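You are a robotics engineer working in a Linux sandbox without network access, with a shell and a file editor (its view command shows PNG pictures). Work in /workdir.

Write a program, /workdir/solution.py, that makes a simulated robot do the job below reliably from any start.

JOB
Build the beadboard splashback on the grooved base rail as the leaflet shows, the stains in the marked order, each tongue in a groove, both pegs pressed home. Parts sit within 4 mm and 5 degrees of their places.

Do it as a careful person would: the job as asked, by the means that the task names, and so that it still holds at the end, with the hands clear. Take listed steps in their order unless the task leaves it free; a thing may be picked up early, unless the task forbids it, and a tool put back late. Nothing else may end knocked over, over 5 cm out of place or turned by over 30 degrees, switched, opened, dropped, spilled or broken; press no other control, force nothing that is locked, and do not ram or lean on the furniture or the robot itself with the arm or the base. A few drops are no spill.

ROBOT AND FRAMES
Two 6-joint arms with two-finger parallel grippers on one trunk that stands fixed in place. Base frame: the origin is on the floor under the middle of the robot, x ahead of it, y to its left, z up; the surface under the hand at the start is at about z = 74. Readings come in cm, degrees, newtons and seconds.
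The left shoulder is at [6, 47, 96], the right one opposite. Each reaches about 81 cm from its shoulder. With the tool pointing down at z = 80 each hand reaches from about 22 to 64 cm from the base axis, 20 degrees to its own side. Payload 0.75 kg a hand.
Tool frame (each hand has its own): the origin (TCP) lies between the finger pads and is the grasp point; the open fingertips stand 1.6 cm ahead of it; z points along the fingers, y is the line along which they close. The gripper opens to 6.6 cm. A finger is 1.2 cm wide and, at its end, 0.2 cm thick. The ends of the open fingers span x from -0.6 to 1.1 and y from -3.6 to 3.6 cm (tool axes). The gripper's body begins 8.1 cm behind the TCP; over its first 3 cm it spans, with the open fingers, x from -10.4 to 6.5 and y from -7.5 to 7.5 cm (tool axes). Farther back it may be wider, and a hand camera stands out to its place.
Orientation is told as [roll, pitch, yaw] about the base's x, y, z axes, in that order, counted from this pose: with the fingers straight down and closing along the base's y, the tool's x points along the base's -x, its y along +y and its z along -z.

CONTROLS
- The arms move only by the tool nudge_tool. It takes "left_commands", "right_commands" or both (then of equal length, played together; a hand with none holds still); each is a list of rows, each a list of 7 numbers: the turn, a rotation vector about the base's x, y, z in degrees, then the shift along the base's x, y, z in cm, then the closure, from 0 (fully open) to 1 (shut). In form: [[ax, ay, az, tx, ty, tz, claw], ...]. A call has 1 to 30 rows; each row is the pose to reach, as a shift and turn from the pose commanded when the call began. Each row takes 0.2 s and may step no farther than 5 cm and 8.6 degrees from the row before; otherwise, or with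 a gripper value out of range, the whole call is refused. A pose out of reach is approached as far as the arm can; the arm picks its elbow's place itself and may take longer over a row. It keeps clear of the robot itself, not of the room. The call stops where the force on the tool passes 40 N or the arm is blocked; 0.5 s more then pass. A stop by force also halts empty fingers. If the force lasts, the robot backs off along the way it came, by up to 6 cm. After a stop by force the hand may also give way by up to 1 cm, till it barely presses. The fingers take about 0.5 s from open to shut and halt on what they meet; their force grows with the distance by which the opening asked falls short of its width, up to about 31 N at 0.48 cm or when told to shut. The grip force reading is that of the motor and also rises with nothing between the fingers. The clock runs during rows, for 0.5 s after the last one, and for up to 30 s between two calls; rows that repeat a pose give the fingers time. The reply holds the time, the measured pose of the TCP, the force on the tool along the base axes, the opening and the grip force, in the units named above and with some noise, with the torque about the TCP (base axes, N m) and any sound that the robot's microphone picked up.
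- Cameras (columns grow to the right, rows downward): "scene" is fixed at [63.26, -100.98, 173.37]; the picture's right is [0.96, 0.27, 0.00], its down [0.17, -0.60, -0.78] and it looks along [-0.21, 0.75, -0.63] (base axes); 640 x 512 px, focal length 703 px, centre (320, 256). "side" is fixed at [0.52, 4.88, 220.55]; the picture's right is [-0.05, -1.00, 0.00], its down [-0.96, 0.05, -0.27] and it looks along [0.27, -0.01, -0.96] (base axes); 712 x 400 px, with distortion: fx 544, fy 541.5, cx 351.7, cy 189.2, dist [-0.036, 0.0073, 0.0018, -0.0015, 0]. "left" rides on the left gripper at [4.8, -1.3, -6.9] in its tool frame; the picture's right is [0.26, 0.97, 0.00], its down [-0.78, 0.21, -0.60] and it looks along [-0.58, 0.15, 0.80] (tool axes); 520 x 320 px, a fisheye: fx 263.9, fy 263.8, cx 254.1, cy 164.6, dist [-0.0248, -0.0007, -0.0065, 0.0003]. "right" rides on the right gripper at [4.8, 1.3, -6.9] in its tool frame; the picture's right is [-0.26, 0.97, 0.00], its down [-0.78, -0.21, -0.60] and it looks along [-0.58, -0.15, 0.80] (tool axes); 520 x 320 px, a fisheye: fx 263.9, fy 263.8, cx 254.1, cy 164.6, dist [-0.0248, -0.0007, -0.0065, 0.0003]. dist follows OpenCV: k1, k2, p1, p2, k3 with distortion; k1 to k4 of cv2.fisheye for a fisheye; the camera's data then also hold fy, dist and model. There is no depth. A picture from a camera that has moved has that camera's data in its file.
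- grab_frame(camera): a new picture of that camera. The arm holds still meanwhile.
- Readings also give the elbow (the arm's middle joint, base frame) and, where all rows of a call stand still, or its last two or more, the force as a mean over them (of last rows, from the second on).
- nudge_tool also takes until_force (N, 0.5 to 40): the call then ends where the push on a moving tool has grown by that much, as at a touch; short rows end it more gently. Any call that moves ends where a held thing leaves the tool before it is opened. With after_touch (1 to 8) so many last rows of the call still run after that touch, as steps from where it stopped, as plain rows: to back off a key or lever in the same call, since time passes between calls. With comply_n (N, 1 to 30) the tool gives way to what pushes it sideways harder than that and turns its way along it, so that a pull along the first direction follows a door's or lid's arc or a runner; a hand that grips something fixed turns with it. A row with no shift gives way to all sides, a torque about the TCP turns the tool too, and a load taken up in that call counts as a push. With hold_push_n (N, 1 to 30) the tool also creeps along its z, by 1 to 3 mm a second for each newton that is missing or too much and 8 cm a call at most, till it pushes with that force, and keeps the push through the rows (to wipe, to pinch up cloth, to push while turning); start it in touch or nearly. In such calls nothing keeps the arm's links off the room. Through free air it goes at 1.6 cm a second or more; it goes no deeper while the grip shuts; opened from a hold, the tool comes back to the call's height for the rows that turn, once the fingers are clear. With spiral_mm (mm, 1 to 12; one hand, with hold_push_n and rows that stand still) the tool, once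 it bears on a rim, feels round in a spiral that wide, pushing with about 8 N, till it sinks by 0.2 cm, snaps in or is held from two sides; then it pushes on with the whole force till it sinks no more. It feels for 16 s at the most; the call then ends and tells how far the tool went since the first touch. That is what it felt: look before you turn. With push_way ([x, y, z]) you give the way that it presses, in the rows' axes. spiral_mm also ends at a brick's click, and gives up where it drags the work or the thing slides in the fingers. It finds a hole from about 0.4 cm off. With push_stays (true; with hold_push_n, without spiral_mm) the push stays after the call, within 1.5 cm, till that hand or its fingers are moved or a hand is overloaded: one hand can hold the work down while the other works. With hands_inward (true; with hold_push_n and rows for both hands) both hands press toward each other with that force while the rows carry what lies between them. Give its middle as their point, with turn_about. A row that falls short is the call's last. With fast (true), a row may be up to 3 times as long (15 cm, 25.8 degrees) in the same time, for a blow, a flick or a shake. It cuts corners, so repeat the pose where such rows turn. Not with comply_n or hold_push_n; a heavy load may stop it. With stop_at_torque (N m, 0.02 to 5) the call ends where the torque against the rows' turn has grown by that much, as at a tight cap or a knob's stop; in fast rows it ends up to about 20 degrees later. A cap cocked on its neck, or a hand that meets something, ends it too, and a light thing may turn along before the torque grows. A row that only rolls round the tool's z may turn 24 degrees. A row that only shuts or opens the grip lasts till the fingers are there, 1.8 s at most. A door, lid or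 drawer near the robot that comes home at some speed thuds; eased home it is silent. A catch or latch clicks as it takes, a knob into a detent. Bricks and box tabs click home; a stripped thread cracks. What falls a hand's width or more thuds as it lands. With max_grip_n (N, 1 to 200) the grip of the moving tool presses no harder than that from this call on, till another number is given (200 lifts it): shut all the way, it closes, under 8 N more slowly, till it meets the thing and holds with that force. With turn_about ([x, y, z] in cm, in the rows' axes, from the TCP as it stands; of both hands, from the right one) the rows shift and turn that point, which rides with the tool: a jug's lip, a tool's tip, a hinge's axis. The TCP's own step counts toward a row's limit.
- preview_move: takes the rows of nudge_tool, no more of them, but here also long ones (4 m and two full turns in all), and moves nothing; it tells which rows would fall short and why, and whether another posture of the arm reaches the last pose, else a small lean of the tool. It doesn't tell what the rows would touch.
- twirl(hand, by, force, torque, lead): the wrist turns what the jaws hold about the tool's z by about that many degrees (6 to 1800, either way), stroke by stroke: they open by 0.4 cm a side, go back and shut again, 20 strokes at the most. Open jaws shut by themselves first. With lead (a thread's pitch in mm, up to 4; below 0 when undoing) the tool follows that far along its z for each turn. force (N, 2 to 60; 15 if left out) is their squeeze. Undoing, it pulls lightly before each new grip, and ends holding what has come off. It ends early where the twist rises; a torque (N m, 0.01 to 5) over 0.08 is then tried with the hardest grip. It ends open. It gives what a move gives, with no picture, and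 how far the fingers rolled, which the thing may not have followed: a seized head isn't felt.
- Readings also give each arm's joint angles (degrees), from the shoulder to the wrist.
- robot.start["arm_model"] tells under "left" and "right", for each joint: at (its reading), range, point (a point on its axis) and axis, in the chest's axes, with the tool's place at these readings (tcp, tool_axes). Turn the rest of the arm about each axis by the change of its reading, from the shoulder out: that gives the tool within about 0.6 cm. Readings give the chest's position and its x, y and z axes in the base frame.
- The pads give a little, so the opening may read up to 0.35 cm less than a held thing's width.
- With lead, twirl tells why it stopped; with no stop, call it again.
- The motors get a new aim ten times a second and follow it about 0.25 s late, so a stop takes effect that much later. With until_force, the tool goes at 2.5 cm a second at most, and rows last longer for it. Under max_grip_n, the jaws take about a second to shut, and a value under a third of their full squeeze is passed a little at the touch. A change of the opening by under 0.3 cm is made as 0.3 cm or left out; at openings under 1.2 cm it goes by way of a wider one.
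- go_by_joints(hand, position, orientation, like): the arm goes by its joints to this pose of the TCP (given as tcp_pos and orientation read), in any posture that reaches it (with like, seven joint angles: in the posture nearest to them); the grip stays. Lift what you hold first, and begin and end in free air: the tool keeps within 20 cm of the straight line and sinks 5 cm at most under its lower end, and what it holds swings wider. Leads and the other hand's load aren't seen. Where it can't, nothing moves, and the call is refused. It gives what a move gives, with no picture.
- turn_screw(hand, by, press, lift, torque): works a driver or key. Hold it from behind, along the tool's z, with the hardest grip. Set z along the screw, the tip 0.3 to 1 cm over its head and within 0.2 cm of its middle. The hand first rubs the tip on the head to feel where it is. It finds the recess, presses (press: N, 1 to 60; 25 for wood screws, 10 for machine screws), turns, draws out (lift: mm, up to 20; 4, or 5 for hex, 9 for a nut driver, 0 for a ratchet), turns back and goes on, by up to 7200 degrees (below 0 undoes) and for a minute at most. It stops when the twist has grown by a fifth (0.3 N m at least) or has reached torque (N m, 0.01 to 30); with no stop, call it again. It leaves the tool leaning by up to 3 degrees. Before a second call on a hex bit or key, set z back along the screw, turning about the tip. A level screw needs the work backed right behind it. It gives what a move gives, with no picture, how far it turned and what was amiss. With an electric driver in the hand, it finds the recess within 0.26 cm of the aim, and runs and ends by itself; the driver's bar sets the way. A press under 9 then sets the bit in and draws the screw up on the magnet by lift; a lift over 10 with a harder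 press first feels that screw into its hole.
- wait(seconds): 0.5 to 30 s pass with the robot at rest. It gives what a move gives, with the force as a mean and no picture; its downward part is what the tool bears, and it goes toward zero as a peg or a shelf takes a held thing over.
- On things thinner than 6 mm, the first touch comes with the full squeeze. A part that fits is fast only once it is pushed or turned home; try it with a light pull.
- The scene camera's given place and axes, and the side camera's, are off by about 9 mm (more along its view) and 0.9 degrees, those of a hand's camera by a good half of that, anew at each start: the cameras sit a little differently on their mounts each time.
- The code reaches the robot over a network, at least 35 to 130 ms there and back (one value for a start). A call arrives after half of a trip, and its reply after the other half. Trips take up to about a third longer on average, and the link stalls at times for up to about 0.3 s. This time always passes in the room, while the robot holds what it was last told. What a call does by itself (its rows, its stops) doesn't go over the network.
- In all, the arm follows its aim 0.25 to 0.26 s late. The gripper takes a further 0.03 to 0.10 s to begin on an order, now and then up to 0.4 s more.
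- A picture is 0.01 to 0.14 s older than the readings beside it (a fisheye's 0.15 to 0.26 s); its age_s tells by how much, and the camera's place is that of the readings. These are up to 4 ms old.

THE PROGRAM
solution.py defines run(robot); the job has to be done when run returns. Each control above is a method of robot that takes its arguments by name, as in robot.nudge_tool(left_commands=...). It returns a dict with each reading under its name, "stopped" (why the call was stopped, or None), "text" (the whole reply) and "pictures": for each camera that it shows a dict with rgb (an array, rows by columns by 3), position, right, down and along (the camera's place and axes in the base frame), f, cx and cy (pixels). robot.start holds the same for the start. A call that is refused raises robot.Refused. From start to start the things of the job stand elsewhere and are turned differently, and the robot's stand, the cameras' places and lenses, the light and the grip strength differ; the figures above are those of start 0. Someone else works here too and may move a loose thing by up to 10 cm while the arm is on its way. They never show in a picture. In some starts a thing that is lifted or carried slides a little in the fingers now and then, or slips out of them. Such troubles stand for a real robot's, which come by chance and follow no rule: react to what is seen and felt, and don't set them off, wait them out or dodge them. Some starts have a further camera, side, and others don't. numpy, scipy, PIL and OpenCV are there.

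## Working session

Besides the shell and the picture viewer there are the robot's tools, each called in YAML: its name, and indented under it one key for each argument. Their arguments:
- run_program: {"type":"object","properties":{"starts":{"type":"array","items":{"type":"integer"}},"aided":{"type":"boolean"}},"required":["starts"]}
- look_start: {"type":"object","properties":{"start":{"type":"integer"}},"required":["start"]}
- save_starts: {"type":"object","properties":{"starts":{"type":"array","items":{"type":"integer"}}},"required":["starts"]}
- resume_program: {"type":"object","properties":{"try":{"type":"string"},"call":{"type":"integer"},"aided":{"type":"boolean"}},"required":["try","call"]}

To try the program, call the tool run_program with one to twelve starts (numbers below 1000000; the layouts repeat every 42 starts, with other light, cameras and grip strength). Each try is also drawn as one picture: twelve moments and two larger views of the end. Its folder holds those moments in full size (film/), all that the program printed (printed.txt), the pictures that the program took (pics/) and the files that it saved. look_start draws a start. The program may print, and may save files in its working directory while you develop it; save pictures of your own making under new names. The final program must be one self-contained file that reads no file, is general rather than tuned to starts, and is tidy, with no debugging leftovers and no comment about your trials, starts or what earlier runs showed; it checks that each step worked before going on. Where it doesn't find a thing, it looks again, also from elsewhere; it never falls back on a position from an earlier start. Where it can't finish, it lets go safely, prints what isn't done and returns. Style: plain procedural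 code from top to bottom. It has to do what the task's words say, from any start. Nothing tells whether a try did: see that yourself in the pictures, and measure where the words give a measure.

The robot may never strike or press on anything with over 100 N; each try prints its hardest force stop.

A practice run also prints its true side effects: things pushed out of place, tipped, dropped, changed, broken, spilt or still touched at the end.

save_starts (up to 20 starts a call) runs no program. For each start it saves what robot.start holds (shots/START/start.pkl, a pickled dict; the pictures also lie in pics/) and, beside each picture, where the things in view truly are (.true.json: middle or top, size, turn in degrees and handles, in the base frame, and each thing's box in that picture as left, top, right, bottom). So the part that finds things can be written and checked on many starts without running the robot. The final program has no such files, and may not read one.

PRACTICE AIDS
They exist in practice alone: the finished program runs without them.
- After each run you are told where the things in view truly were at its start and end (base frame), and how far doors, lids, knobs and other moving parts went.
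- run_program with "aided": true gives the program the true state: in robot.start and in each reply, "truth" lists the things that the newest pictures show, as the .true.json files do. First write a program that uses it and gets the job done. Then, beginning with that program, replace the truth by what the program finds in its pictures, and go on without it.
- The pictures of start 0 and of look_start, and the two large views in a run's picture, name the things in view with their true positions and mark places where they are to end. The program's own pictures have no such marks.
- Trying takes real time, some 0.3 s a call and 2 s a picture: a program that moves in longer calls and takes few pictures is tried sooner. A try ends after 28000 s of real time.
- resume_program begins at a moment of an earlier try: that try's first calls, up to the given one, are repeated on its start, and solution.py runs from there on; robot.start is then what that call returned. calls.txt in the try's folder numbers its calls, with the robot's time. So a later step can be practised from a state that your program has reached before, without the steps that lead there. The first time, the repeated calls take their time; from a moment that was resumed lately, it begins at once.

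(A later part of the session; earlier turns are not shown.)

```bash
cd /workdir; cat src/p6_motion.py src/p7_look.py
```

```text
# ---------------------------------------------------------------- room to move

FINGER_TAPER = np.array([(-7.5, -3, 3, 2.8), (-5.5, -2.7, 2.7, 2.6), (-2.5, -1.6, 1.7, 2.0), (1.6, -0.25, 0.9, 0.25)])
AMPLE = 3.0
TABLE_HALF_WIDTH = 60.0
ROBOT_STAND = Record(boxes=np.array([[(-20, -58, 70), (18.2, 58, 83.2)]]))


def hand_balls(arm, opening):
    """Balls (x, y, z, radius) in the tool's frame that cover the hand."""
    balls = [(4.8, -1.3 * arm.side, -6.9, 2.2), (0, 0, -12, 4.4), (0, 0, -16, 4.4), (0, 0, -20, 4.4)]
    for z in (1.6, 0.7, -0.3, -1.4, -2.5, -4, -5.5, -7):
        low, high, thick = (np.interp(z, FINGER_TAPER[:, 0], FINGER_TAPER[:, k]) for k in (1, 2, 3))
        balls += [(x, side * (opening / 2 + y), z, 0) for x in np.linspace(low, high, 2 if z > -2 else 3)
                  for y in (0, thick) for side in (-1, 1)]
    return np.r_[balls, grid([-1.6, 1.6], np.linspace(-6.2, 6.2, 6), [-9.2], [2]),
                 grid([-8.8, -6.8, -4.6], [-0.9, 0.9], [-11.4, -9.1], [2.1])]


def hand_shape(arm, opening):
    half, camera = opening / 2, -1.3 * arm.side
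    return Record(boxes=np.array([(-1.4, 1.5, -half - 1.4, half + 1.4, -1, 1.6),
                                  (-2.7, 2.7, -half - 2.6, half + 2.6, -7.5, -1), (-3, 3, -7.5, 7.5, -11, -7.5),
                                  (-3.6, 3.6, -3.6, 3.6, -23, -8), (-10.4, -3, -2.3, 2.3, -13, -7.5),
                                  (3, 6.5, camera - 1.6, camera + 1.6, -9, -5.3)]).reshape(-1, 3, 2).transpose(0, 2, 1))


def body_of(arm):
    """The hand, forearm and upper arm as things."""
    frames = true_links(arm, arm.joints)
    limb = Record(boxes=np.array([[(-4, -4, -3), (4.5, 4, 33)]]))
    return [Record(T=frames[6], shape=hand_shape(arm, arm.width)), Record(T=frames[2], shape=limb),
            Record(T=frames[1] @ spin(1, arm.crank), shape=limb)]


def other(arm):
    return state.arms[arm is state.arms[0]]


def room(points, radii, things):
    """For each set of balls (sets by balls by 3), their least distance from the things, up to AMPLE."""
    least = np.full(len(points), AMPLE)
    for thing in things:
        boxes = thing.shape.boxes
        low, high = boxes[:, 0].min(0), boxes[:, 1].max(0)
        extent = abs(thing.T[:3, :3]) @ (high - low) / 2 + AMPLE
        sets, balls = np.nonzero((abs(points - apply(thing.T, (low + high) / 2)) < extent + radii[:, None]).all(2))
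        local = apply(inv(thing.T), points[sets, balls])[:, None]
        beyond = np.maximum(boxes[:, 0] - local, local - boxes[:, 1])
        distance = norm(np.maximum(beyond, 0), axis=2) + np.minimum(beyond.max(2), 0)
        np.minimum.at(least, sets, distance.min(1) - radii[balls])
    return least


def clearance(arm, path, opening, things, carried=()):
    """The least distance of the arm, and of points that it carries, pose by pose: from the things, and from the table."""
    frames = true_links(arm, path)
    hand, fore = hand_balls(arm, opening), grid([0], [0], np.arange(2, 29, 4), [4.2])
    hand = np.r_[hand, np.c_[np.reshape(carried, (-1, 3)), np.zeros(len(carried))]]
    points = np.concatenate([apply(frames[6], hand[:, :3]), apply(frames[2], fore[:, :3])], 1)
    radii = np.r_[hand[:, 3], fore[:, 3]]
    sideways = abs((points[:, :len(hand)] - state.fixture.T[:3, 3]) @ state.fixture.T[:3, 0]) + hand[:, 3]
    stand = Record(T=base_error(arm, arm.corrections), shape=ROBOT_STAND)
    return np.array([np.minimum(room(points, radii, [*things, stand]), TABLE_HALF_WIDTH - sideways.max(1)),
                     (points[..., 2] - radii).min(1) - TABLE + 0.2])


def free_way(arm, path, opening=0.0):
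    """Clearance along a path for the arm as it is now (or opened wider), with what it holds, from everything else."""
    carried = apply(arm.grip, arm.held.shape.skin) if arm.held else ()
    return clearance(arm, path, max(arm.width, opening), obstacles(arm.held) + body_of(other(arm)), carried).min(0)


def joint_line(corners):
    """Joint readings along straight lines through the corners, at most some 2 cm apart at the hand."""
    counts = np.ceil(abs(np.diff(corners, axis=0)) @ [60, 55, 45, 25, 30, 12] / 2).astype(int)
    return np.concatenate([np.linspace(a, b, count, endpoint=False)
                           for a, b, count in zip(corners, corners[1:], counts)] + [corners[-1:], corners[-1:]])


def ways_out(arm, u):
    """The joint readings u, and those from which the tool is drawn back or up by a few cm with the most room."""
    tool = true_links(arm, u)[-1]
    moves = grid((-7, 0, 7), (-7, 0, 7), (0, 5, 10)) - 3 * tool[:3, 2]
    outs = solve(arm, np.array([shift(*move) @ tool for move in moves]))
    outs = outs[np.isfinite(strain(outs)) & (abs(outs - u).max(1) < 45 * DEG)]
    least = sum(free_way(arm, u + share * (outs - u)) for share in (0.25, 0.5, 1)) if len(outs) else []
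    return np.r_[[u], outs[np.argsort(least)[:-4:-1]]]


def find_route(arm, goal):
    """A short path of joint readings to goal that keeps clear of everything, or None."""
    random = np.random.default_rng(1)
    start = arm.joints
    ends = free_way(arm, np.array([start, goal]))
    if ends[1] < min(ends[0], 0) - 0.5:
        return None
    exits, entries = ways_out(arm, start), ways_out(arm, goal)
    routes = [np.array([start, a, b, goal]) for a in exits for b in entries]
    for size in np.geomspace(0.15, 1.2, 400):
        a, b = random.choice(exits), random.choice(entries)
        vias = a + np.sort(random.uniform(-0.1, 1.1, (2, 1)), 0) * (b - a)
        vias += size * (random.normal(size=(2, 6)) * [0.3, 0.25, 0.3, 0.4, 0.4, 0.4] + [0, -0.4, 0.1, 0, 0, 0])
        routes.append(np.r_[[start, a], np.clip(vias, JOINT_LOW + 0.05, JOINT_HIGH - 0.05), [b, goal]])
    tight = None
    for corners in sorted(routes, key=lambda c: norm(np.diff(c, axis=0) * [3, 3, 2, 1, 1, 1], axis=1).sum()):
        path = joint_line(corners)
        steps = np.arange(len(path))
        ample, least = (np.minimum(most, np.minimum(ends[0] + growth * steps, ends[1] + growth * steps[::-1]) - 0.3)
                        for most, growth in ((2.2, 0.2), (1.0, 0.05)))
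        need = least if tight is None else ample
        if (free_way(arm, path[::5]) >= need[::5]).all():
            free = free_way(arm, path)
            if (free >= ample).all():
                return path
            if tight is None and (free >= least).all():
                tight = path
    return tight


# ---------------------------------------------------------------- moving

class Setback(Exception):
    """Raised when a step has not gone as planned and has to be begun anew."""


def take_in(reply):
    """Notes a reply's readings, and moves what is held along with the hands."""
    for arm in state.arms:
        take_reading(arm, reply)
        if arm.held:
            arm.held.T = tool_pose(arm) @ arm.grip


def send(arms, paths, touching=False, **options):
    """One call that takes the arms through joint readings, a row each."""
    commands, ends = {}, []
    for arm, path in zip(arms, paths):
        if not np.isfinite(path).all():
            raise Setback("a pose is out of reach")
        origin, slack, rows = links(arm, arm.command)[-1], arm.slack, []
        for before, u in zip(np.r_[[arm.aim], path], path):
            slack = np.clip(slack + (u - before) / (0.1 * DEG), -1, 1)
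            command = u + lag(arm, u, slack)
            move = gap(links(arm, command)[-1], origin)
            rows.append([*(move[3:] / DEG).tolist(), *move[:3].tolist(), 1 - arm.opening / OPENING])
        commands[arm.name + "_commands"] = rows
        ends.append((path[-1], command, slack))
    reply = state.robot.nudge_tool(**commands, **options)
    take_in(reply)
    fell_short = False
    for arm, end in zip(arms, ends):
        arm.aim, arm.command, arm.slack = end
        far_off = not touching and abs(arm.joints - arm.aim).max() > 3 * DEG
        if reply["stopped"] or options or far_off:
            arm.slack = np.zeros(6)
            arm.aim, arm.command = arm.joints, arm.joints + lag(arm, arm.joints, arm.slack)
        elif not touching:
            arm.command += 0.5 * (arm.joints - arm.aim)
        fell_short |= far_off
    for arm in arms:
        if arm.held and arm.opening == 0 and arm.width < 0.25:
            raise Setback(f"the {arm.held.kind} slipped out of the fingers")
    if (reply["stopped"] or fell_short) and not touching:
        raise Setback("the arm did not get where it was sent")
    return reply


def glide(arms, paths, pace=3.5, touching=False):
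    """Takes the arms along paths of joint readings, easing in and out, at most pace cm a row."""
    paths = [np.r_[[arm.aim], path] for arm, path in zip(arms, paths)]
    if not np.isfinite(paths).all():
        raise Setback("a pose is out of reach")
    steps = []
    for arm, path in zip(arms, paths):
        tools = links(arm, path)[-1]
        moves = np.array([gap(B, A) for A, B in zip(tools, tools[1:])])
        steps += [norm(moves[:, :3], axis=1) / pace, norm(moves[:, 3:], axis=1) / (1.9 * DEG * pace),
                  abs(np.diff(path, axis=0)).max(1) / (2.5 * DEG * pace)]
    progress = np.r_[0, np.cumsum(np.max(steps, 0) + 1e-6)]
    calls = int(np.ceil(progress[-1] / 22))
    for call in range(calls):
        share = np.linspace(0, 1, 2 + int(1.3 * progress[-1] / calls))[1:]
        marks = (call + 0.5 * share + 0.25 * (1 - np.cos(np.pi * share))) * progress[-1] / calls
        reply = send(arms, [np.stack([np.interp(marks, progress, u) for u in path.T], 1) for path in paths], touching)
    return reply


def resting_joints(arm):
    return np.array([-18 * arm.side, -8, 85, 0, 85, 0]) * DEG


def travel(arm, goal):
    """Takes the arm through free air to these joint readings; if need be, empty hands go up and aside first."""
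    if not np.isfinite(goal).all():
        raise Setback("a pose is out of reach")
    path = find_route(arm, goal)
    for mover in (other(arm), arm):
        if path is None and not (mover.held and mover is not arm):
            aside = find_route(mover, resting_joints(mover))
            if aside is not None:
                glide([mover], [aside[1:]])
                path = find_route(arm, goal)
    if path is None:
        raise Setback(f"the {arm.name} arm finds no free way")
    glide([arm], [path[1:]])


def rest(arm):
    """Takes the arm up and aside."""
    if abs(arm.joints - resting_joints(arm)).max() > 3 * DEG:
        travel(arm, resting_joints(arm))


def aimed_pose(arm):
    return true_links(arm, arm.aim)[-1]


def straight(arms, goals, pace=1.0, touching=False):
    """Moves the tools along straight lines to their goals."""
    count = max(len(between(aimed_pose(arm), goal)) for arm, goal in zip(arms, goals))
    lines = [np.array([nudged(aimed_pose(arm), f * gap(goal, aimed_pose(arm))) for f in np.linspace(0, 1, count)[1:]])
             for arm, goal in zip(arms, goals)]
    return glide(arms, [solve(arm, line) for arm, line in zip(arms, lines)], pace, touching)


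def touch_table(arm):
    """Lowers the fingertips, which are just over the table, onto it, and takes the pressure off them again."""
    straight([arm], [shift(z=-0.3) @ aimed_pose(arm)], 0.3, touching=True)
    arm.aim, arm.slack = arm.joints, np.zeros(6)
    send([arm], [arm.aim[None]], touching=True)


def set_fingers(arms, opening):
    if any(arm.opening != opening for arm in arms):
        for arm in arms:
            arm.opening = opening
        send(arms, [arm.aim[None] for arm in arms], touching=True)


# ---------------------------------------------------------------- looking

def cover(shot, things, margin):
    """Which pixels these things cover, grown by margin."""
    mask = np.zeros_like(shot.usable)
    for thing in things:
        for low, high in thing.shape.boxes + [[-margin], [margin]]:
            long = np.argmax(high - low)
            cuts = np.linspace(low[long], high[long], 2 + int((high - low)[long] / 5))
            for a, b in zip(cuts, cuts[1:]):
                low[long], high[long] = a, b
                points = apply(inv(shot.T) @ thing.T, grid(*np.linspace(low, high, 3).T))
                points = points[points[:, 2] > 0.3 * norm(points, axis=1)]
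                if len(points) > 2:
                    cv2.fillConvexPoly(mask, cv2.convexHull(project(shot.lens, points).round().astype(np.int32)), 1)
    return mask > 0


def hand_shot(arm, picture):
    shot = make_shot(picture, arm.gains)
    arm.joints = shot.joints = joints_for(arm, shot.T @ inv(arm.mount))
    shot.T = tool_pose(arm) @ camera_mount(arm)
    shot.other_arm = cover(shot, body_of(other(arm)), 0.3)
    sort_pixels(shot, own_fingers(arm, shot) | shot.other_arm)
    register(arm, shot)
    if arm.held:
        arm.held.T = tool_pose(arm) @ arm.grip
        shot.T = tool_pose(arm) @ camera_mount(arm)
    return shot


def is_gone(shot, thing):
    """Whether the picture shows bare table where the thing should lie."""
    box = thing.shape.boxes[0]
    points = apply(thing.T, box.mean(0) + 0.8 * np.linspace(-0.5, 0.5, 9)[:, None] * (box[1] - box[0]) * (np.ptp(box, axis=0) > 5))
    eye = shot.T[:3, 3]
    seen = in_view(shot, points) & (first_hit(eye, points - eye, obstacles(thing)) > 1) & (norm(points - eye, axis=1) < 40)
    solid = sample(cv2.dilate(shot.solid, np.ones((7, 7), np.uint8)), pixels(shot, points))
    return (solid[seen] < 0.2).sum() > 2


def take_shot(arm):
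    """A picture from the hand's camera, with its true pose; things that it shows to have been moved count as lost."""
    time.sleep(0.3)
    shot = hand_shot(arm, state.robot.grab_frame(camera=arm.name)["pictures"][arm.name])
    for thing in state.things:
        if thing.where == "table" and is_gone(shot, thing):
            thing.where = "lost"
    return shot


def frames_along(ways):
    """Poses whose z axes point along these ways."""
    ways = unit(np.asarray(ways, float))
    return spin(2, np.arctan2(ways[..., 1], ways[..., 0])) @ spin(1, np.arccos(ways[..., 2]))


def line_of_sight(arm):
    """The way, in the tool's axes, in which the camera sees past the fingers and what they hold."""
    ways = unit(np.array([(-0.34, 0.09 * arm.side, 0.94), (-0.25, 0.5, 0.9), (-0.25, -0.5, 0.9)]))
    if not arm.held:
        return ways[0]
    rays = unit(apply(arm.grip, arm.held.shape.skin) - camera_mount(arm)[:3, 3])
    return ways[(ways @ rays.T).max(1).argmin()]


def viewpoint(arm, target, toward, distance, subject=None):
    """Joint readings from which the camera sees target, as nearly as may be from the side that toward points to."""
    random = np.random.default_rng(2)
    ways = unit(unit(np.array(toward, float)) + random.normal(size=(90, 3)) * np.linspace(0, 0.8, 90)[:, None])
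    ranges = distance * np.exp((0.5 + random.normal(size=90)) * np.linspace(0, 0.35, 90)).clip(0.8, None)
    rolls = spin(2, np.arange(16) * np.pi / 8) @ inv(frames_along(line_of_sight(arm)))
    tools = frames_along(-ways)[:, None] @ rolls
    eyes = target + ranges[:, None] * ways
    tools[..., :3, 3] = eyes[:, None] - tools[..., :3, :3] @ camera_mount(arm)[:3, 3]
    u = solve(arm, tools)
    hidden = first_hit(target, eyes - target, obstacles(subject, state.fixture) + body_of(other(arm))) < 1
    costs = 3 * norm(ways - ways[0], axis=1) + 3 * abs(np.log(ranges / distance)) + 5 * hidden
    costs = (costs[:, None] + strain(u) + 0.25 * np.nan_to_num(norm(u - arm.joints, axis=2))).ravel()
    u = u.reshape(-1, 6)[np.argsort(costs)[:min(300, np.isfinite(costs).sum())]]
    for group in np.array_split(u, 10):
        free = np.nonzero(free_way(arm, group, 0 if arm.held else OPENING) > 2.5)[0]
        if len(free):
            return group[free[0]]
    if distance > 45:
        raise Setback(f"the {arm.name} camera finds no place to look from")
    return viewpoint(arm, target, toward, 1.5 * distance, subject)


def nearer_arm(point):
    return state.arms[int(point[1] < 0)]


def look_at(arm, target, toward, distance=22.0, subject=None):
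    """A picture of target, from the side that toward (in the panel's axes) points to."""
    travel(arm, viewpoint(arm, target, state.fixture.T[:3, :3] @ toward, distance, subject))
    if not arm.held and arm.opening < OPENING:
        set_fingers([arm], OPENING)
    return take_shot(arm)


def spread_about(T, shifts, turns, thing):
    """Covariance of a thing's pose when it shifts and turns by these deviations about the frame T."""
    lever = np.eye(6)
    lever[:3, 3:] = np.cross(np.eye(3), thing.T[:3, 3] - T[:3, 3]).T
    return lever @ spread_of(T, shifts, turns) @ lever.T


def look_over_half(arm):
    """Pictures of the arm's half of the table, from above and from the front."""
    rest(other(arm))
    views = ((20, -10, (0, -0.2, 1)), (28, -14, (0.4, -0.4, 1)), (24, 4, (0.2, -0.1, 1)),
             (8, 6, (0.4, -0.2, 1)), (4, -12, (0.3, 0, 1)), (12, -2, (0.1, -1, 0.8)))
    return [look_at(arm, in_panel(-arm.side * x, y)[:3, 3], np.multiply(toward, (-arm.side, 1, 1)), 32) for x, y, toward in views]


def look_over_table():
    return [shot for arm in state.arms for shot in look_over_half(arm)]


def survey():
    """Takes each camera over its half of the table, and learns from that where the hands truly are."""
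    firsts = [hand_shot(arm, state.robot.start["pictures"][arm.name]) for arm in state.arms]
    shots = []
    for arm, first in zip(state.arms, firsts):
        own = [first] + look_over_half(arm)
        if len(arm.sightings) < 3:
            raise GiveUp(f"the {arm.name} camera does not find the rail")
        arm.finger_fit = fit_fingers(arm, own)
        calibrate(arm)
        for shot in own:
            sort_pixels(shot, own_fingers(arm, shot) | shot.other_arm)
            register(arm, shot)
        shots += own
    return shots
```

```bash
cd /workdir; cat src/p8_find.py src/p9_plan.py
```

```text
# ---------------------------------------------------------------- finding things

def place_fixture(T):
    """Enters the rail and the racks, with a board in each slot of the racks, at T."""
    state.things = []
    state.fixture = add_thing("fixture", T, "fixed")
    for x, y in RACK_SLOTS:
        add_thing("board", in_panel(x, y, 8.5), "rack")


def find_fixture(pictures):
    """Finds the rail and the racks in the pictures of the fixed cameras, searching all of the table before the robot."""
    middle = shift(52, 0, TABLE) @ spin(2, -np.pi / 2)
    place_fixture(middle)
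    shots = [make_shot(picture, grey_gains(picture["rgb"])) for picture in pictures]
    tops = np.concatenate([grid(np.arange(a[0] + 1, b[0], 1.7), np.arange(a[1] + 0.8, b[1], 1.4), [b[2]])
                           for a, b in SHAPES["fixture"].boxes])
    around = grid(np.arange(-46, 46.1, 1.7), np.arange(-25, 9.1, 1.7), [0])
    apart = np.min([np.maximum(a - around, around - b)[:, :2].max(1) for a, b in SHAPES["fixture"].boxes], 0)
    around = around[(apart > 0.8) & (apart < 5)]
    probes = []
    for shot in shots:
        eye = shot.T[:3, 3]
        bare = around[np.isinf(first_hit(eye, apply(middle, around) - eye, state.things))]
        probes.append((shot, cv2.GaussianBlur(shot.wood, (0, 0), 1.5), np.r_[tops, bare],
                       np.r_[np.full(len(tops), 1 / len(tops)), np.full(len(bare), -1 / len(bare))]))
    best = np.zeros(3)
    for steps in ((np.arange(-20, 21, 2), np.arange(-24, 25, 2), np.arange(-15, 16, 5)),
                  (np.arange(-2, 2.1, 0.5), np.arange(-2, 2.1, 0.5), np.arange(-4, 4.1, 1))):
        guesses = best + grid(*steps)
        poses = middle @ spin(2, guesses[:, 2] * DEG)
        poses[:, :2, 3] += guesses[:, :2]
        scores = np.concatenate([sum(sample(wood, pixels(shot, apply(part, points))) @ signs
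                                     for shot, wood, points, signs in probes)
                                 for part in np.array_split(poses, 16)])
        best = guesses[scores.argmax()]
    place_fixture(poses[scores.argmax()])
    fit_outline(shots[:1], state.fixture, state.fixture, spread_of(middle, (0.7, 0.7, 0.001), (0.001, 0.001, 1.5)))
    place_fixture(state.fixture.T)


CELL = 0.2
MAP_X, MAP_Y = np.arange(-54, 54, CELL), np.arange(-28, 42, CELL)
POST_PRINT = [(-1.9, 1.9, -7.85, 5.35), (-1.2, 1.2, -8.85, 8.85)]
FOOTPRINTS = {"leaflet": [(-21, 21, 0, 12)], "cap": [(-26.5, 26.5, -1.8, 1.8)], "tongued post": POST_PRINT,
              "grooved post": POST_PRINT, "board": [(-2.3, 2.3, -8, 8)],
              "peg": [(-0.8, 0.8, -1.9, -0.7), (-0.35, 0.35, -0.7, 1.8)]}
LYING = spin(0, np.pi / 2)
ON_FACE = [shift(z=1.3) @ LYING @ spin(2, a) for a in (0, np.pi)]
ON_EDGE = [shift(z=1.8) @ LYING @ spin(2, a) for a in (np.pi / 2, -np.pi / 2)]
RESTING = {"cap": [shift(z=1.1)], "peg": [shift(z=0.8) @ LYING],
           "grooved post": [ON_FACE[0], ON_EDGE[0]], "tongued post": [T @ shift(-0.1) for T in ON_FACE] + ON_EDGE[:1],
           "board": [shift(z=-0.7) @ T for T in ON_FACE]}


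def table_map(shots):
    """The table from above, just over its top: 1 where all pictures show some unknown thing, 0 where it is bare."""
    points = apply(state.fixture.T, grid(MAP_X, MAP_Y, [0.85]))
    filled, views = np.ones(len(points), np.float32), np.zeros(len(points))
    for shot in shots:
        uv = pixels(shot, points)
        seen = sample(shot.usable * ~cover(shot, obstacles(), 0.15), uv) > 0
        seen &= (points - shot.T[:3, 3]) @ shot.T[:3, 2] > 1
        filled[seen] = np.minimum(filled, sample(shot.solid, uv))[seen]
        views += seen
    return np.minimum(filled, 0.3 + 0.35 * views).astype(np.float32).reshape(len(MAP_X), len(MAP_Y))


def likely_places(filled, kind, count):
    """The places and turns (with scores) at which the kind's footprint matches the map best."""
    prints = np.array(FOOTPRINTS[kind], float)
    half = int(np.hypot(abs(prints[:, :2]).max(), abs(prints[:, 2:]).max()) / CELL) + 7
    cells = grid(*2 * [np.arange(-half, half + 1) * CELL], [0])
    best, turns = np.full(filled.shape, -1.0), np.zeros(filled.shape)
    for turn in {"leaflet": np.arange(-45, 46, 3), "cap": np.arange(-90, 90, 2)}.get(kind, np.arange(0, 360, 5)) * DEG:
        x, y, _ = apply(spin(2, -turn), cells).T
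        apart = np.min([np.maximum.reduce([x0 - x, x - x1, y0 - y, y - y1]) for x0, x1, y0, y1 in prints], 0)
        inside, ring = apart < -0.05, (apart > 0.15) & (apart < 0.9) & ((y < 8) | (kind != "leaflet"))
        kernel = (inside / inside.sum() - ring / ring.sum()).reshape(2 * half + 1, -1).astype(np.float32)
        scores = cv2.filter2D(filled, -1, kernel, borderType=cv2.BORDER_CONSTANT)
        turns[scores > best], best = turn, np.maximum(best, scores)
    best[:, MAP_Y > (40 if kind == "leaflet" else 22)] = -1
    places = []
    for _ in range(count):
        i, j = np.unravel_index(best.argmax(), best.shape)
        places.append((in_panel(MAP_X[i], MAP_Y[j]) @ spin(2, turns[i, j]), best[i, j]))
        best[max(0, i - 12):i + 13, max(0, j - 12):j + 13] = -1
    return [(T, score) for T, score in places if score > 0.35]


def nearest_shots(shots, thing, count=6):
    """The closest pictures that show most of the thing."""
    points = apply(thing.T, thing.shape.skin)
    return sorted(shots, key=lambda s: norm(s.T[:3, 3] - thing.T[:3, 3]) / (in_view(s, points).mean() ** 2 + 0.01))[:count]


def faces_of(box):
    """Points spread over a box's faces, and their outward normals, each as long as the area that its point stands for."""
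    counts = np.ceil((box[1] - box[0]) / 1.5)
    cell = (box[1] - box[0]) / counts
    lines = [low + size * (np.arange(count) + 0.5) for low, size, count in zip(box[0], cell, counts)]
    points, normals = [], []
    for axis, side in np.ndindex(3, 2):
        points.append(grid(*lines[:axis], [box[side, axis]], *lines[axis + 1:]))
        normals += [np.eye(3)[axis] * (2 * side - 1) * cell.prod() / cell[axis]] * len(points[-1])
    return np.concatenate(points), np.array(normals)


def unexplained(shot):
    """For each pixel: 1 where it shows some unknown thing over the table, -1 where it shows the bare table, else 0."""
    table = Record(T=state.fixture.T, shape=Record(boxes=np.array([[(-52, -27.5, -0.1), (52, 16, 0)]])))
    known = shot.usable * cover(shot, [table], 0) * ~cover(shot, obstacles(), 0.25)
    return cv2.GaussianBlur((2 * shot.solid - 1) * known, (0, 0), 2)


def fallen_pose(shots, thing, filled):
    """The pose, flat or propped up, in which a board or post best covers what the pictures show of unknown things."""
    random = np.random.default_rng(3)
    points, normals = faces_of(thing.shape.boxes[0])
    signs = [unexplained(shot) for shot in shots]
    chances = (filled * (filled > 0.6) * (MAP_Y < 16)).ravel().astype(float) + 1e-6
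    poses = spin(2, random.uniform(0, 2 * np.pi, 9000)) @ LYING
    poses[:, :3, 3] = apply(state.fixture.T, random.choice(grid(MAP_X, MAP_Y, [3]), len(poses), p=chances / chances.sum()))
    for size in np.geomspace(2.5, 0.1, 26):
        moves = size * random.normal(size=(len(poses), 6)) * random.uniform(0, 1.5, (len(poses), 1))
        poses[:, :3, 3] += moves[:, :3]
        poses[:, :3, :3] = poses[:, :3, :3] @ Rotation.from_rotvec(moves[:, 3:] * (9, 9, 18) * DEG).as_matrix()
        places, outward = apply(poses, points), normals @ np.swapaxes(poses[:, :3, :3], 1, 2)
        areas = [np.maximum(outward @ unit(shot.T[:3, 3] - poses[:, :3, 3])[..., None], 0)[..., 0] for shot in shots]
        scores = np.mean([(area * sample(sign, pixels(shot, places))).sum(1) for shot, sign, area in zip(shots, signs, areas)], 0)
        sunk = np.minimum(places[..., 2].min(1) - TABLE, room(places[:, ::2], np.zeros(len(points[::2])), obstacles()))
        scores += 5 * np.minimum(sunk, 0) - 0.3 * poses[:, 2, 3]
        poses = np.repeat(poses[np.argsort(-scores)[:200]], 10, 0)
    return poses[0]


def find_on_table(shots, thing, fallen=False):
    """Looks in the pictures for a lost thing that lies on the table or, if fallen, on others; tells whether it was found."""
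    filled, guesses = table_map(shots), []
    for place, score in likely_places(filled, thing.kind, 3):
        doubt = spread_of(place, (0.25, 0.25, 0.03), (0.2, 0.2, 4 if thing.kind == "peg" else 1.2))
        guesses += [(place @ spin(2, turn) @ T, doubt, 0.3 * score) for T in RESTING[thing.kind] for turn in (0, np.pi)]
    if fallen and thing.kind not in ("peg", "cap"):
        centre = shift(*thing.shape.boxes[0].mean(0))
        body = fallen_pose(shots, thing, filled) @ centre
        guesses += [(body @ spin(2, roll) @ spin(0, flip) @ inv(centre), spread_of(body, (0.5, 0.5, 0.6), (4, 4, 10)), 0.15)
                    for roll, flip in grid(np.arange(4) * np.pi / 2, (0, np.pi))]
    found = []
    for thing.T, doubt, merit in guesses:
        share = fit_outline(nearest_shots(shots, thing), thing, thing, doubt).share
        found.append((share + merit, share, thing.T))
    _, share, T = max(found, key=lambda entry: entry[0], default=(0, 0, thing.T))
    if share > 0.45:
        thing.T, thing.where = T, "table"
    return share > 0.45


def best_view(shots, faces, subject):
    """The picture that shows one of the faces (points and normal) largest: pixels a square cm, picture, points seen."""
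    views = []
    for shot in shots:
        eye = shot.T[:3, 3]
        for points, normal in faces:
            seen = in_view(shot, points) & (first_hit(eye, points - eye, obstacles(subject)) > 0.995)
            sizes = shot.lens["f"] ** 2 * ((eye - points) @ normal) / norm(eye - points, axis=1) ** 3
            views.append((sizes.mean() * seen.mean() ** 3, shot, points[seen]))
    return max(views, key=lambda view: view[0])


def clear_view(shots, faces, subject, toward):
    """A picture that shows one of the faces well, and the points seen; takes further pictures where there is none."""
    target = faces[0][0].mean(0)
    for aside in (0, -0.6, 0.6, None):
        size, shot, points = best_view(shots, faces, subject)
        if size > 12:
            return shot, points
        if aside is not None:
            shots.append(look_at(nearer_arm(target), target, np.add(toward, (aside, 0, 0)), 24, subject))
    raise GiveUp("a stain cannot be seen")


def colour_at(shot, points):
    """Brightness, red to green and green to blue, as logarithms."""
    red, green, blue = np.log(np.median(sample(shot.rgb, pixels(shot, points)), 0) / shot.level + 0.02)
    return np.array([green, red - green, green - blue])


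STAINS = {"bare": (0.65, 0.09, 0.18), "honey": (0.27, 0.35, 0.59), "walnut": (-0.4, 0.33, 0.25)}


def mark_colour(shots, index):
    """The colour of a mark on the rail's front, in the light in which the rail's own wood looks bare."""
    patch = apply(in_panel(board_x(index)), grid((-2.3, -0.6, -0.1, 0.4, 2.1), [-2.25], (2.2, 2.5, 2.8)))
    shot, points = clear_view(shots, [(patch, -state.fixture.T[:3, 1])], None, (0, -1, 0.9))
    on_mark = norm(points - patch.mean(0), axis=1) < 1
    return colour_at(shot, points[on_mark]) - colour_at(shot, points[~on_mark]) + STAINS["bare"]


def board_colour(shots, board):
    faces = [(apply(board.T, grid((-1.5, -0.2, 1), [0.6 * side], np.linspace(3.5, 7, 5))), side * board.T[:3, 1]) for side in (-1, 1)]
    return colour_at(*clear_view(shots, faces, board, (0, -0.6, 1)))


def match_stains(shots):
    """Gives each board the stain that it has, and returns the stains that the marks ask for, from left to right."""
    boards, stains = things_of("board"), np.array(list(STAINS.values()))
    wanted, offered = (norm((np.array(colours)[:, None] - stains) * (weight, 1.5, 1.2), axis=2) ** 2 for colours, weight in (
        ([mark_colour(shots, index) for index in range(BOARD_COUNT)], 0.5), ([board_colour(shots, b) for b in boards], 0.25)))
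    unlike = wanted[:, None] + offered[None]
    marks = []
    for mark, board in zip(*linear_sum_assignment(unlike.min(2))):
        boards[board].stain = list(STAINS)[unlike[mark, board].argmin()]
        marks.append(boards[board].stain)
    return marks


def groove_shade(shot, thing, side):
    """How much darker the middle of one narrow side (side is -1 or 1 along the thing's x) is than its lips."""
    edge, lip = -side * thing.shape.boxes[0, 0, 0], 0.7 * thing.shape.boxes[0, 1, 1]
    lines = np.array([apply(thing.T, grid([edge], [y], np.arange(-5, 7, 0.5))) for y in (-lip, lip, -0.1, 0, 0.1)])
    eye = shot.T[:3, 3]
    seen = in_view(shot, lines).all(0) & (first_hit(eye, lines[3] - eye, obstacles(thing)) > 1)
    light = np.log(sample(shot.features[..., 0], pixels(shot, lines)) + 10)
    return np.median((light[:2].min(0) - light[2:].min(0))[seen]) if seen.sum() > 5 else 0.0


def find_hole(shots, near):
    """The middle of the dark hole in the cap's top, from the rays to it and from the frame near, where it should be."""
    steps = np.arange(-1.6, 1.61, 0.04)
    points = apply(near, grid(steps, steps, [0]))
    H = np.eye(3) / 0.25 ** 2
    g = H @ near[:3, 3]
    for shot in shots:
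        seen = in_view(shot, points).astype(np.float32)
        grey = sample(shot.features[..., 0], pixels(shot, points))
        spot, around = (np.divide(*(cv2.GaussianBlur(image.reshape(len(steps), -1), (0, 0), size) + 1e-6
                                    for image in (seen * grey, seen))).ravel() for size in (4, 14))
        dark = seen * (1 - spot / around) * (norm(points - near[:3, 3], axis=1) < 1.1)
        if dark.max() > 0.1:
            ray = unit(points[dark.argmax()] - shot.T[:3, 3])
            across = (np.eye(3) - np.outer(ray, ray)) / 0.04 ** 2
            H, g = H + across, g + across @ shot.T[:3, 3]
    return np.linalg.solve(H, g)


# ---------------------------------------------------------------- choosing grasps

def grasps_at(centre, closing, thickness, tilts, bite, cost=0.0, turn=np.eye(4), spare=2.2):
    """Grasps that close along the x (0) or y (1) of the thing, turned by turn; at tilt 0 the fingers point down that z.

    The fingertips go bite cm past centre, and open by spare cm more than the thickness.
    """
    square = shift(*centre) @ turn @ spin(2, (1 - closing) * np.pi / 2) @ spin(1, np.pi)
    return [Record(G=square @ spin(1, tilt * DEG) @ spin(2, flip) @ shift(-0.3, 0, bite - 1.6), thickness=thickness,
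                   opening=min(thickness + spare, OPENING), cost=cost + 0.1 * abs(np.sin(tilt * DEG)))
            for tilt in tilts for flip in (0, np.pi)]


ROLLS = spin(2, np.arange(24) * 15 * DEG)
CAP_END_GRASPS = [grasp for x in (9, 13, 17, 19.5, 21, 24.5)
                  for grasp in grasps_at((x, 0, 0), 1, 3.6, np.r_[-50, -45, -40:41:10, 45, 50], 0.5, 0.03 * abs(x - 18), spare=1.8)]


def down_to_table(grasp, up, depth):
    """The grasp, moved along its fingers till the lower fingertip is just over a table that lies depth under the thing."""
    tips = apply(grasp.G, grid([-0.25, 0.9], np.array([-1, 1]) * (grasp.opening / 2 + 0.25), [1.6]))
    grasp.G = grasp.G @ shift(z=((tips @ up).min() + depth - 0.03) / -(grasp.G[:3, 2] @ up))
    return grasp


def make_grasps():
    fan, sides = np.arange(-90, 91, 15), np.r_[-135:-44:15, 45:136:15]
    grasps = {"board": grasps_at((-0.2, 0, 6.6), 1, 1.2, fan, 1.4) + grasps_at((-0.2, 0, -6.6), 1, 1.2, fan + 180, 1.4, 0.3)
              + grasps_at((0, 0, 6.9), 0, 4.8, np.arange(-60, 61, 15), 1.1, 1.0, spare=1.2), "cap": [], "peg": []}
    for z in (-3, 1.5):
        grasps["board"] += grasps_at((-0.2, 0, z), 1, 1.2, sides, 1.2, 0.3) + grasps_at((0, 0, z), 0, 4.8, sides, 0.1, 1.0, spare=1.2)
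    for kind, tongue in (("tongued post", 0.4), ("grooved post", 0.0)):
        grasps[kind] = grasps_at((0, 0, 6.6), 1, 2.6, fan, 1.2) + grasps_at((tongue / 2, 0, 6.6), 0, 3.6 + tongue, fan, 1.0, 0.4)
        for z in (-3.5, 0, 3):
            grasps[kind] += (grasps_at((0, 0, z), 1, 2.6, sides, 1.1, 0.1)
                             + grasps_at((tongue / 2, 0, z), 0, 3.6 + tongue, sides, 0.8, 0.3, spare=1.8))
        for z in (-1.5, 1.5):
            grasps[kind] += grasps_at((tongue / 2, 0, z), 0, 3.6 + tongue, sides[abs(abs(sides) - 90) < 40], -0.1, 2.0, spare=0.9)
    for x, roll in grid((-4, -2, 0, 2, 4), (-16, -8, 0, 8, 16)):
        grasps["cap"] += [down_to_table(grasp, UP, 0.9) for grasp in grasps_at(
            (x, 0, 0), 1, 3.6, np.arange(-40, 41, 10), 0.5, 0.08 * x * x + 0.07 * abs(roll), spin(0, roll * DEG), 1.6)]
    for askew, roll in grid((-30, -15, 0, 15, 30), (-12, -6, 0, 6, 12)):
        turn, cost = inv(LYING) @ spin(2, askew * DEG), 0.04 * abs(askew) + 0.012 * roll ** 2
        found = grasps_at((0, 0, 1.3), 0, 1.6 + abs(askew) / 300, np.arange(-40, 41, 10), 0.5, cost,
                          turn @ spin(1, roll * DEG), 1.1 + abs(askew) / 60)
        if askew == roll == 0:
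            found += grasps_at((0, 0, 0), 1, 3.8, np.arange(-40, 41, 10), 0.5, 0.8, turn, 1.0)
        grasps["peg"] += [down_to_table(grasp, (0, 1, 0), 0.8) for grasp in found]
    return grasps


GRASPS = make_grasps()
HEAD_GRASPS = [down_to_table(grasp, (0, 1, 0), 0.8) for roll in (-10, 0, 10) for tilt in np.arange(5, 41, 5)
               for grasp in grasps_at((0, 0, 1.3), 0, 1.6, (-tilt, tilt), 0.5, 0.06 * abs(roll) + 0.04 * max(25 - tilt, 0),
                                      inv(LYING) @ spin(1, roll * DEG), 1.1) if max(grasp.G[2, 0], grasp.G[2, 2]) < 0]
BACK_OFF = np.array([shift(z=-d) for d in (0, 1, 2.5, 4, 6)])
MEETINGS = np.array([pose(turn, at) for turn in Rotation.random(400, random_state=0).as_matrix()
                     for at in ((40, -7, 110), (40, 7, 110), (46, 0, 110))])


def ill_omen(arm, u):
    """A cost for joint readings like those at which the present step has already failed."""
    return sum((0.8 * np.exp(-(np.nan_to_num(norm(u - posture, axis=-1)) / (30 * DEG)) ** 2) for posture in arm.failed_at),
               np.zeros(u.shape[:-1]))


def stroke_costs(arm, tools, openings, things):
    """For rows of tool poses (ways by poses): how strained and cramped each way is; infinite if it cannot be gone."""
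    u = solve(arm, tools)
    costs = np.where((abs(np.diff(u, axis=1)) < 50 * DEG).all((1, 2)), strain(u).max(1) + ill_omen(arm, u).max(1), np.inf)
    costs[tools[:, 0, 2, 3] - 9 * tools[:, 0, 2, 2] < TABLE + 2] = np.inf
    for opening in np.unique(openings):
        good = np.nonzero(np.isfinite(costs) & (np.array(openings) == opening))[0]
        if len(good):
            least = clearance(arm, u[good].reshape(-1, 6), opening, things).reshape(2, len(good), -1).min(2)
            costs[good] += np.where(least > 0.15, 2 * np.maximum(0, 1 - least) ** 2, np.inf).sum(0)
    return costs


def handling_costs(arm, thing, grasps, way, things=None):
    """What it takes, with each grasp, to close on or let go of the thing at way[0] and to move it along the way."""
    things = obstacles(thing) if things is None else things
    G = np.array([g.G for g in grasps])
    stand_in = Record(T=way[0], shape=thing.shape)
    costs = stroke_costs(arm, (way[0] @ G)[:, None] @ BACK_OFF, [g.opening for g in grasps], things + [stand_in])
    good = np.nonzero(np.isfinite(costs))[0]
    if len(good):
        costs[good] = np.maximum(costs[good], stroke_costs(arm, way[None] @ G[good, None],
                                                           [grasps[k].thickness for k in good], things))
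    return costs + [g.cost for g in grasps]


def reach_costs(arm, grasps, poses):
    """How well the arm reaches each grasp (rows) with the thing at each of the poses (columns)."""
    costs = []
    for grasp in grasps:
        tools = poses @ grasp.G
        u = joints_for(arm, tools)
        costs.append(strain(u) + ill_omen(arm, u) + 0.4 * (1 + tools[:, 2, 2]) ** 2)
    return np.array(costs)


def sharing_costs(giver, grasp, taker, grasps, margin):
    """How close the giver's hand, holding with grasp, comes to the taker's with each of its grasps."""
    balls = hand_balls(taker, 5.5)
    hands = np.array([g.G for g in grasps])[:, None] @ BACK_OFF[::4]
    givers = [Record(T=grasp.G @ back, shape=hand_shape(giver, grasp.opening)) for back in BACK_OFF[::4]]
    least = room(apply(hands, balls[:, :3]).reshape(len(grasps), -1, 3), np.tile(balls[:, 3], 2), givers)
    return np.where(least > margin, 2 + 0.5 * (AMPLE - least) + 6 * np.maximum(0, 1 - least), np.inf) + [g.cost for g in grasps]


def handover_costs(giver, grasp, reach, plan, level, margin=1.0):
    """Costs (the taker's grasps by meeting places) of going on after a handover from this grasp."""
    taker = other(giver)
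    onward = plan.onward[level][taker.name]
    good = np.nonzero(np.isfinite(onward))[0]
    costs = np.full((len(onward), len(MEETINGS)), np.inf)
    if len(good) and np.isfinite(reach).any():
        sharing = sharing_costs(giver, grasp, taker, [plan.grasps[k] for k in good], margin)
        costs[good] = (onward[good] + sharing)[:, None] + plan.reach[taker.name][good] + reach
    return costs


def way_costs(arm, thing, grasps, plan):
    return np.array([handling_costs(arm, thing, grasps, way) + extra for way, extra in zip(plan.ways, plan.extras)])


def make_plan(thing, ways, extras, grasps=None):
    """What it takes, for each arm and grasp, to bring the thing in by the best of several ways.

    A way is a row of the thing's poses from its end back; extras are the ways' own costs. Entry n of onward
    holds the costs with up to n handovers; with a list of grasps given, there are none.
    """
    plan = Record(grasps=grasps or GRASPS[thing.kind], ways=ways, extras=extras, reach={}, levels=1 if grasps else 3)
    plan.onward = [{arm.name: way_costs(arm, thing, plan.grasps, plan).min(0) for arm in state.arms}]
    return plan


def allow_handovers(plan, count):
    """Extends the plan to so many handovers."""
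    plan.reach = plan.reach or {arm.name: reach_costs(arm, plan.grasps, MEETINGS) for arm in state.arms}
    while len(plan.onward) <= count:
        level = len(plan.onward) - 1
        plan.onward.append({arm.name: np.minimum(plan.onward[level][arm.name], [
            handover_costs(arm, g, reach, plan, level).min() for g, reach in zip(plan.grasps, plan.reach[arm.name])])
            for arm in state.arms})


def raised(T, heights=(0, 2, 4.5)):
    return np.array([shift(z=height) @ T for height in heights])


def choose_pick(thing, plan):
    """The arm and the grasp with which to pick the thing up."""
    picks = {arm.name: handling_costs(arm, thing, plan.grasps, raised(thing.T)) for arm in state.arms}
    for level in range(plan.levels):
        if level:
            allow_handovers(plan, level)
        totals = np.array([picks[arm.name] + plan.onward[level][arm.name] for arm in state.arms])
        if totals.min() < (np.inf if level == plan.levels - 1 else 4.5 + 4 * level):
            k, g = np.unravel_index(totals.argmin(), totals.shape)
            return state.arms[k], plan.grasps[g]
    raise Setback(f"no grasp brings the {thing.kind} to its place")


def choose_poke(face, half, past, leans, stroke, things):
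    """An arm, a pose in which its shut fingertips touch a face that is to be pushed along its z, and the cost.

    The face has the half sizes half; the tips reach past cm beyond its middle and start stroke cm before it.
    """
    tips = np.concatenate([grid(np.linspace(low, high, 4), np.linspace(-thick, thick, 5), [z]) for z in np.arange(-1.5, 1.7, 0.1)
                           for low, high, thick in [(0.36 * z - 0.68, 1.05 - 0.25 * z, 0.93 - 0.43 * z)]])
    angles = grid(np.arange(0, 360, 15), leans, np.arange(0, 360, 30)) * DEG
    tools = spin(2, angles[:, 0]) @ spin(1, angles[:, 1]) @ spin(2, angles[:, 2]) @ shift(-0.25, 0, past - 1.6)
    points = apply(tools, tips)
    tools[:, 2, 3] -= np.where((abs(points[..., :2]) < half).all(2), points[..., 2], -9).max(1)
    strokes = np.stack([face @ shift(z=-back) @ tools for back in (stroke, stroke / 2, 0, -0.5)], 1)
    costs = np.array([stroke_costs(arm, strokes, np.zeros(len(tools)), things) + 0.6 * angles[:, 1] ** 2
                      + np.minimum(strain(solve(arm, face @ shift(z=2.5) @ tools)), 3) for arm in state.arms])
    k, best = np.unravel_index(costs.argmin(), costs.shape)
    return state.arms[k], strokes[best, 2], costs.min()
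```

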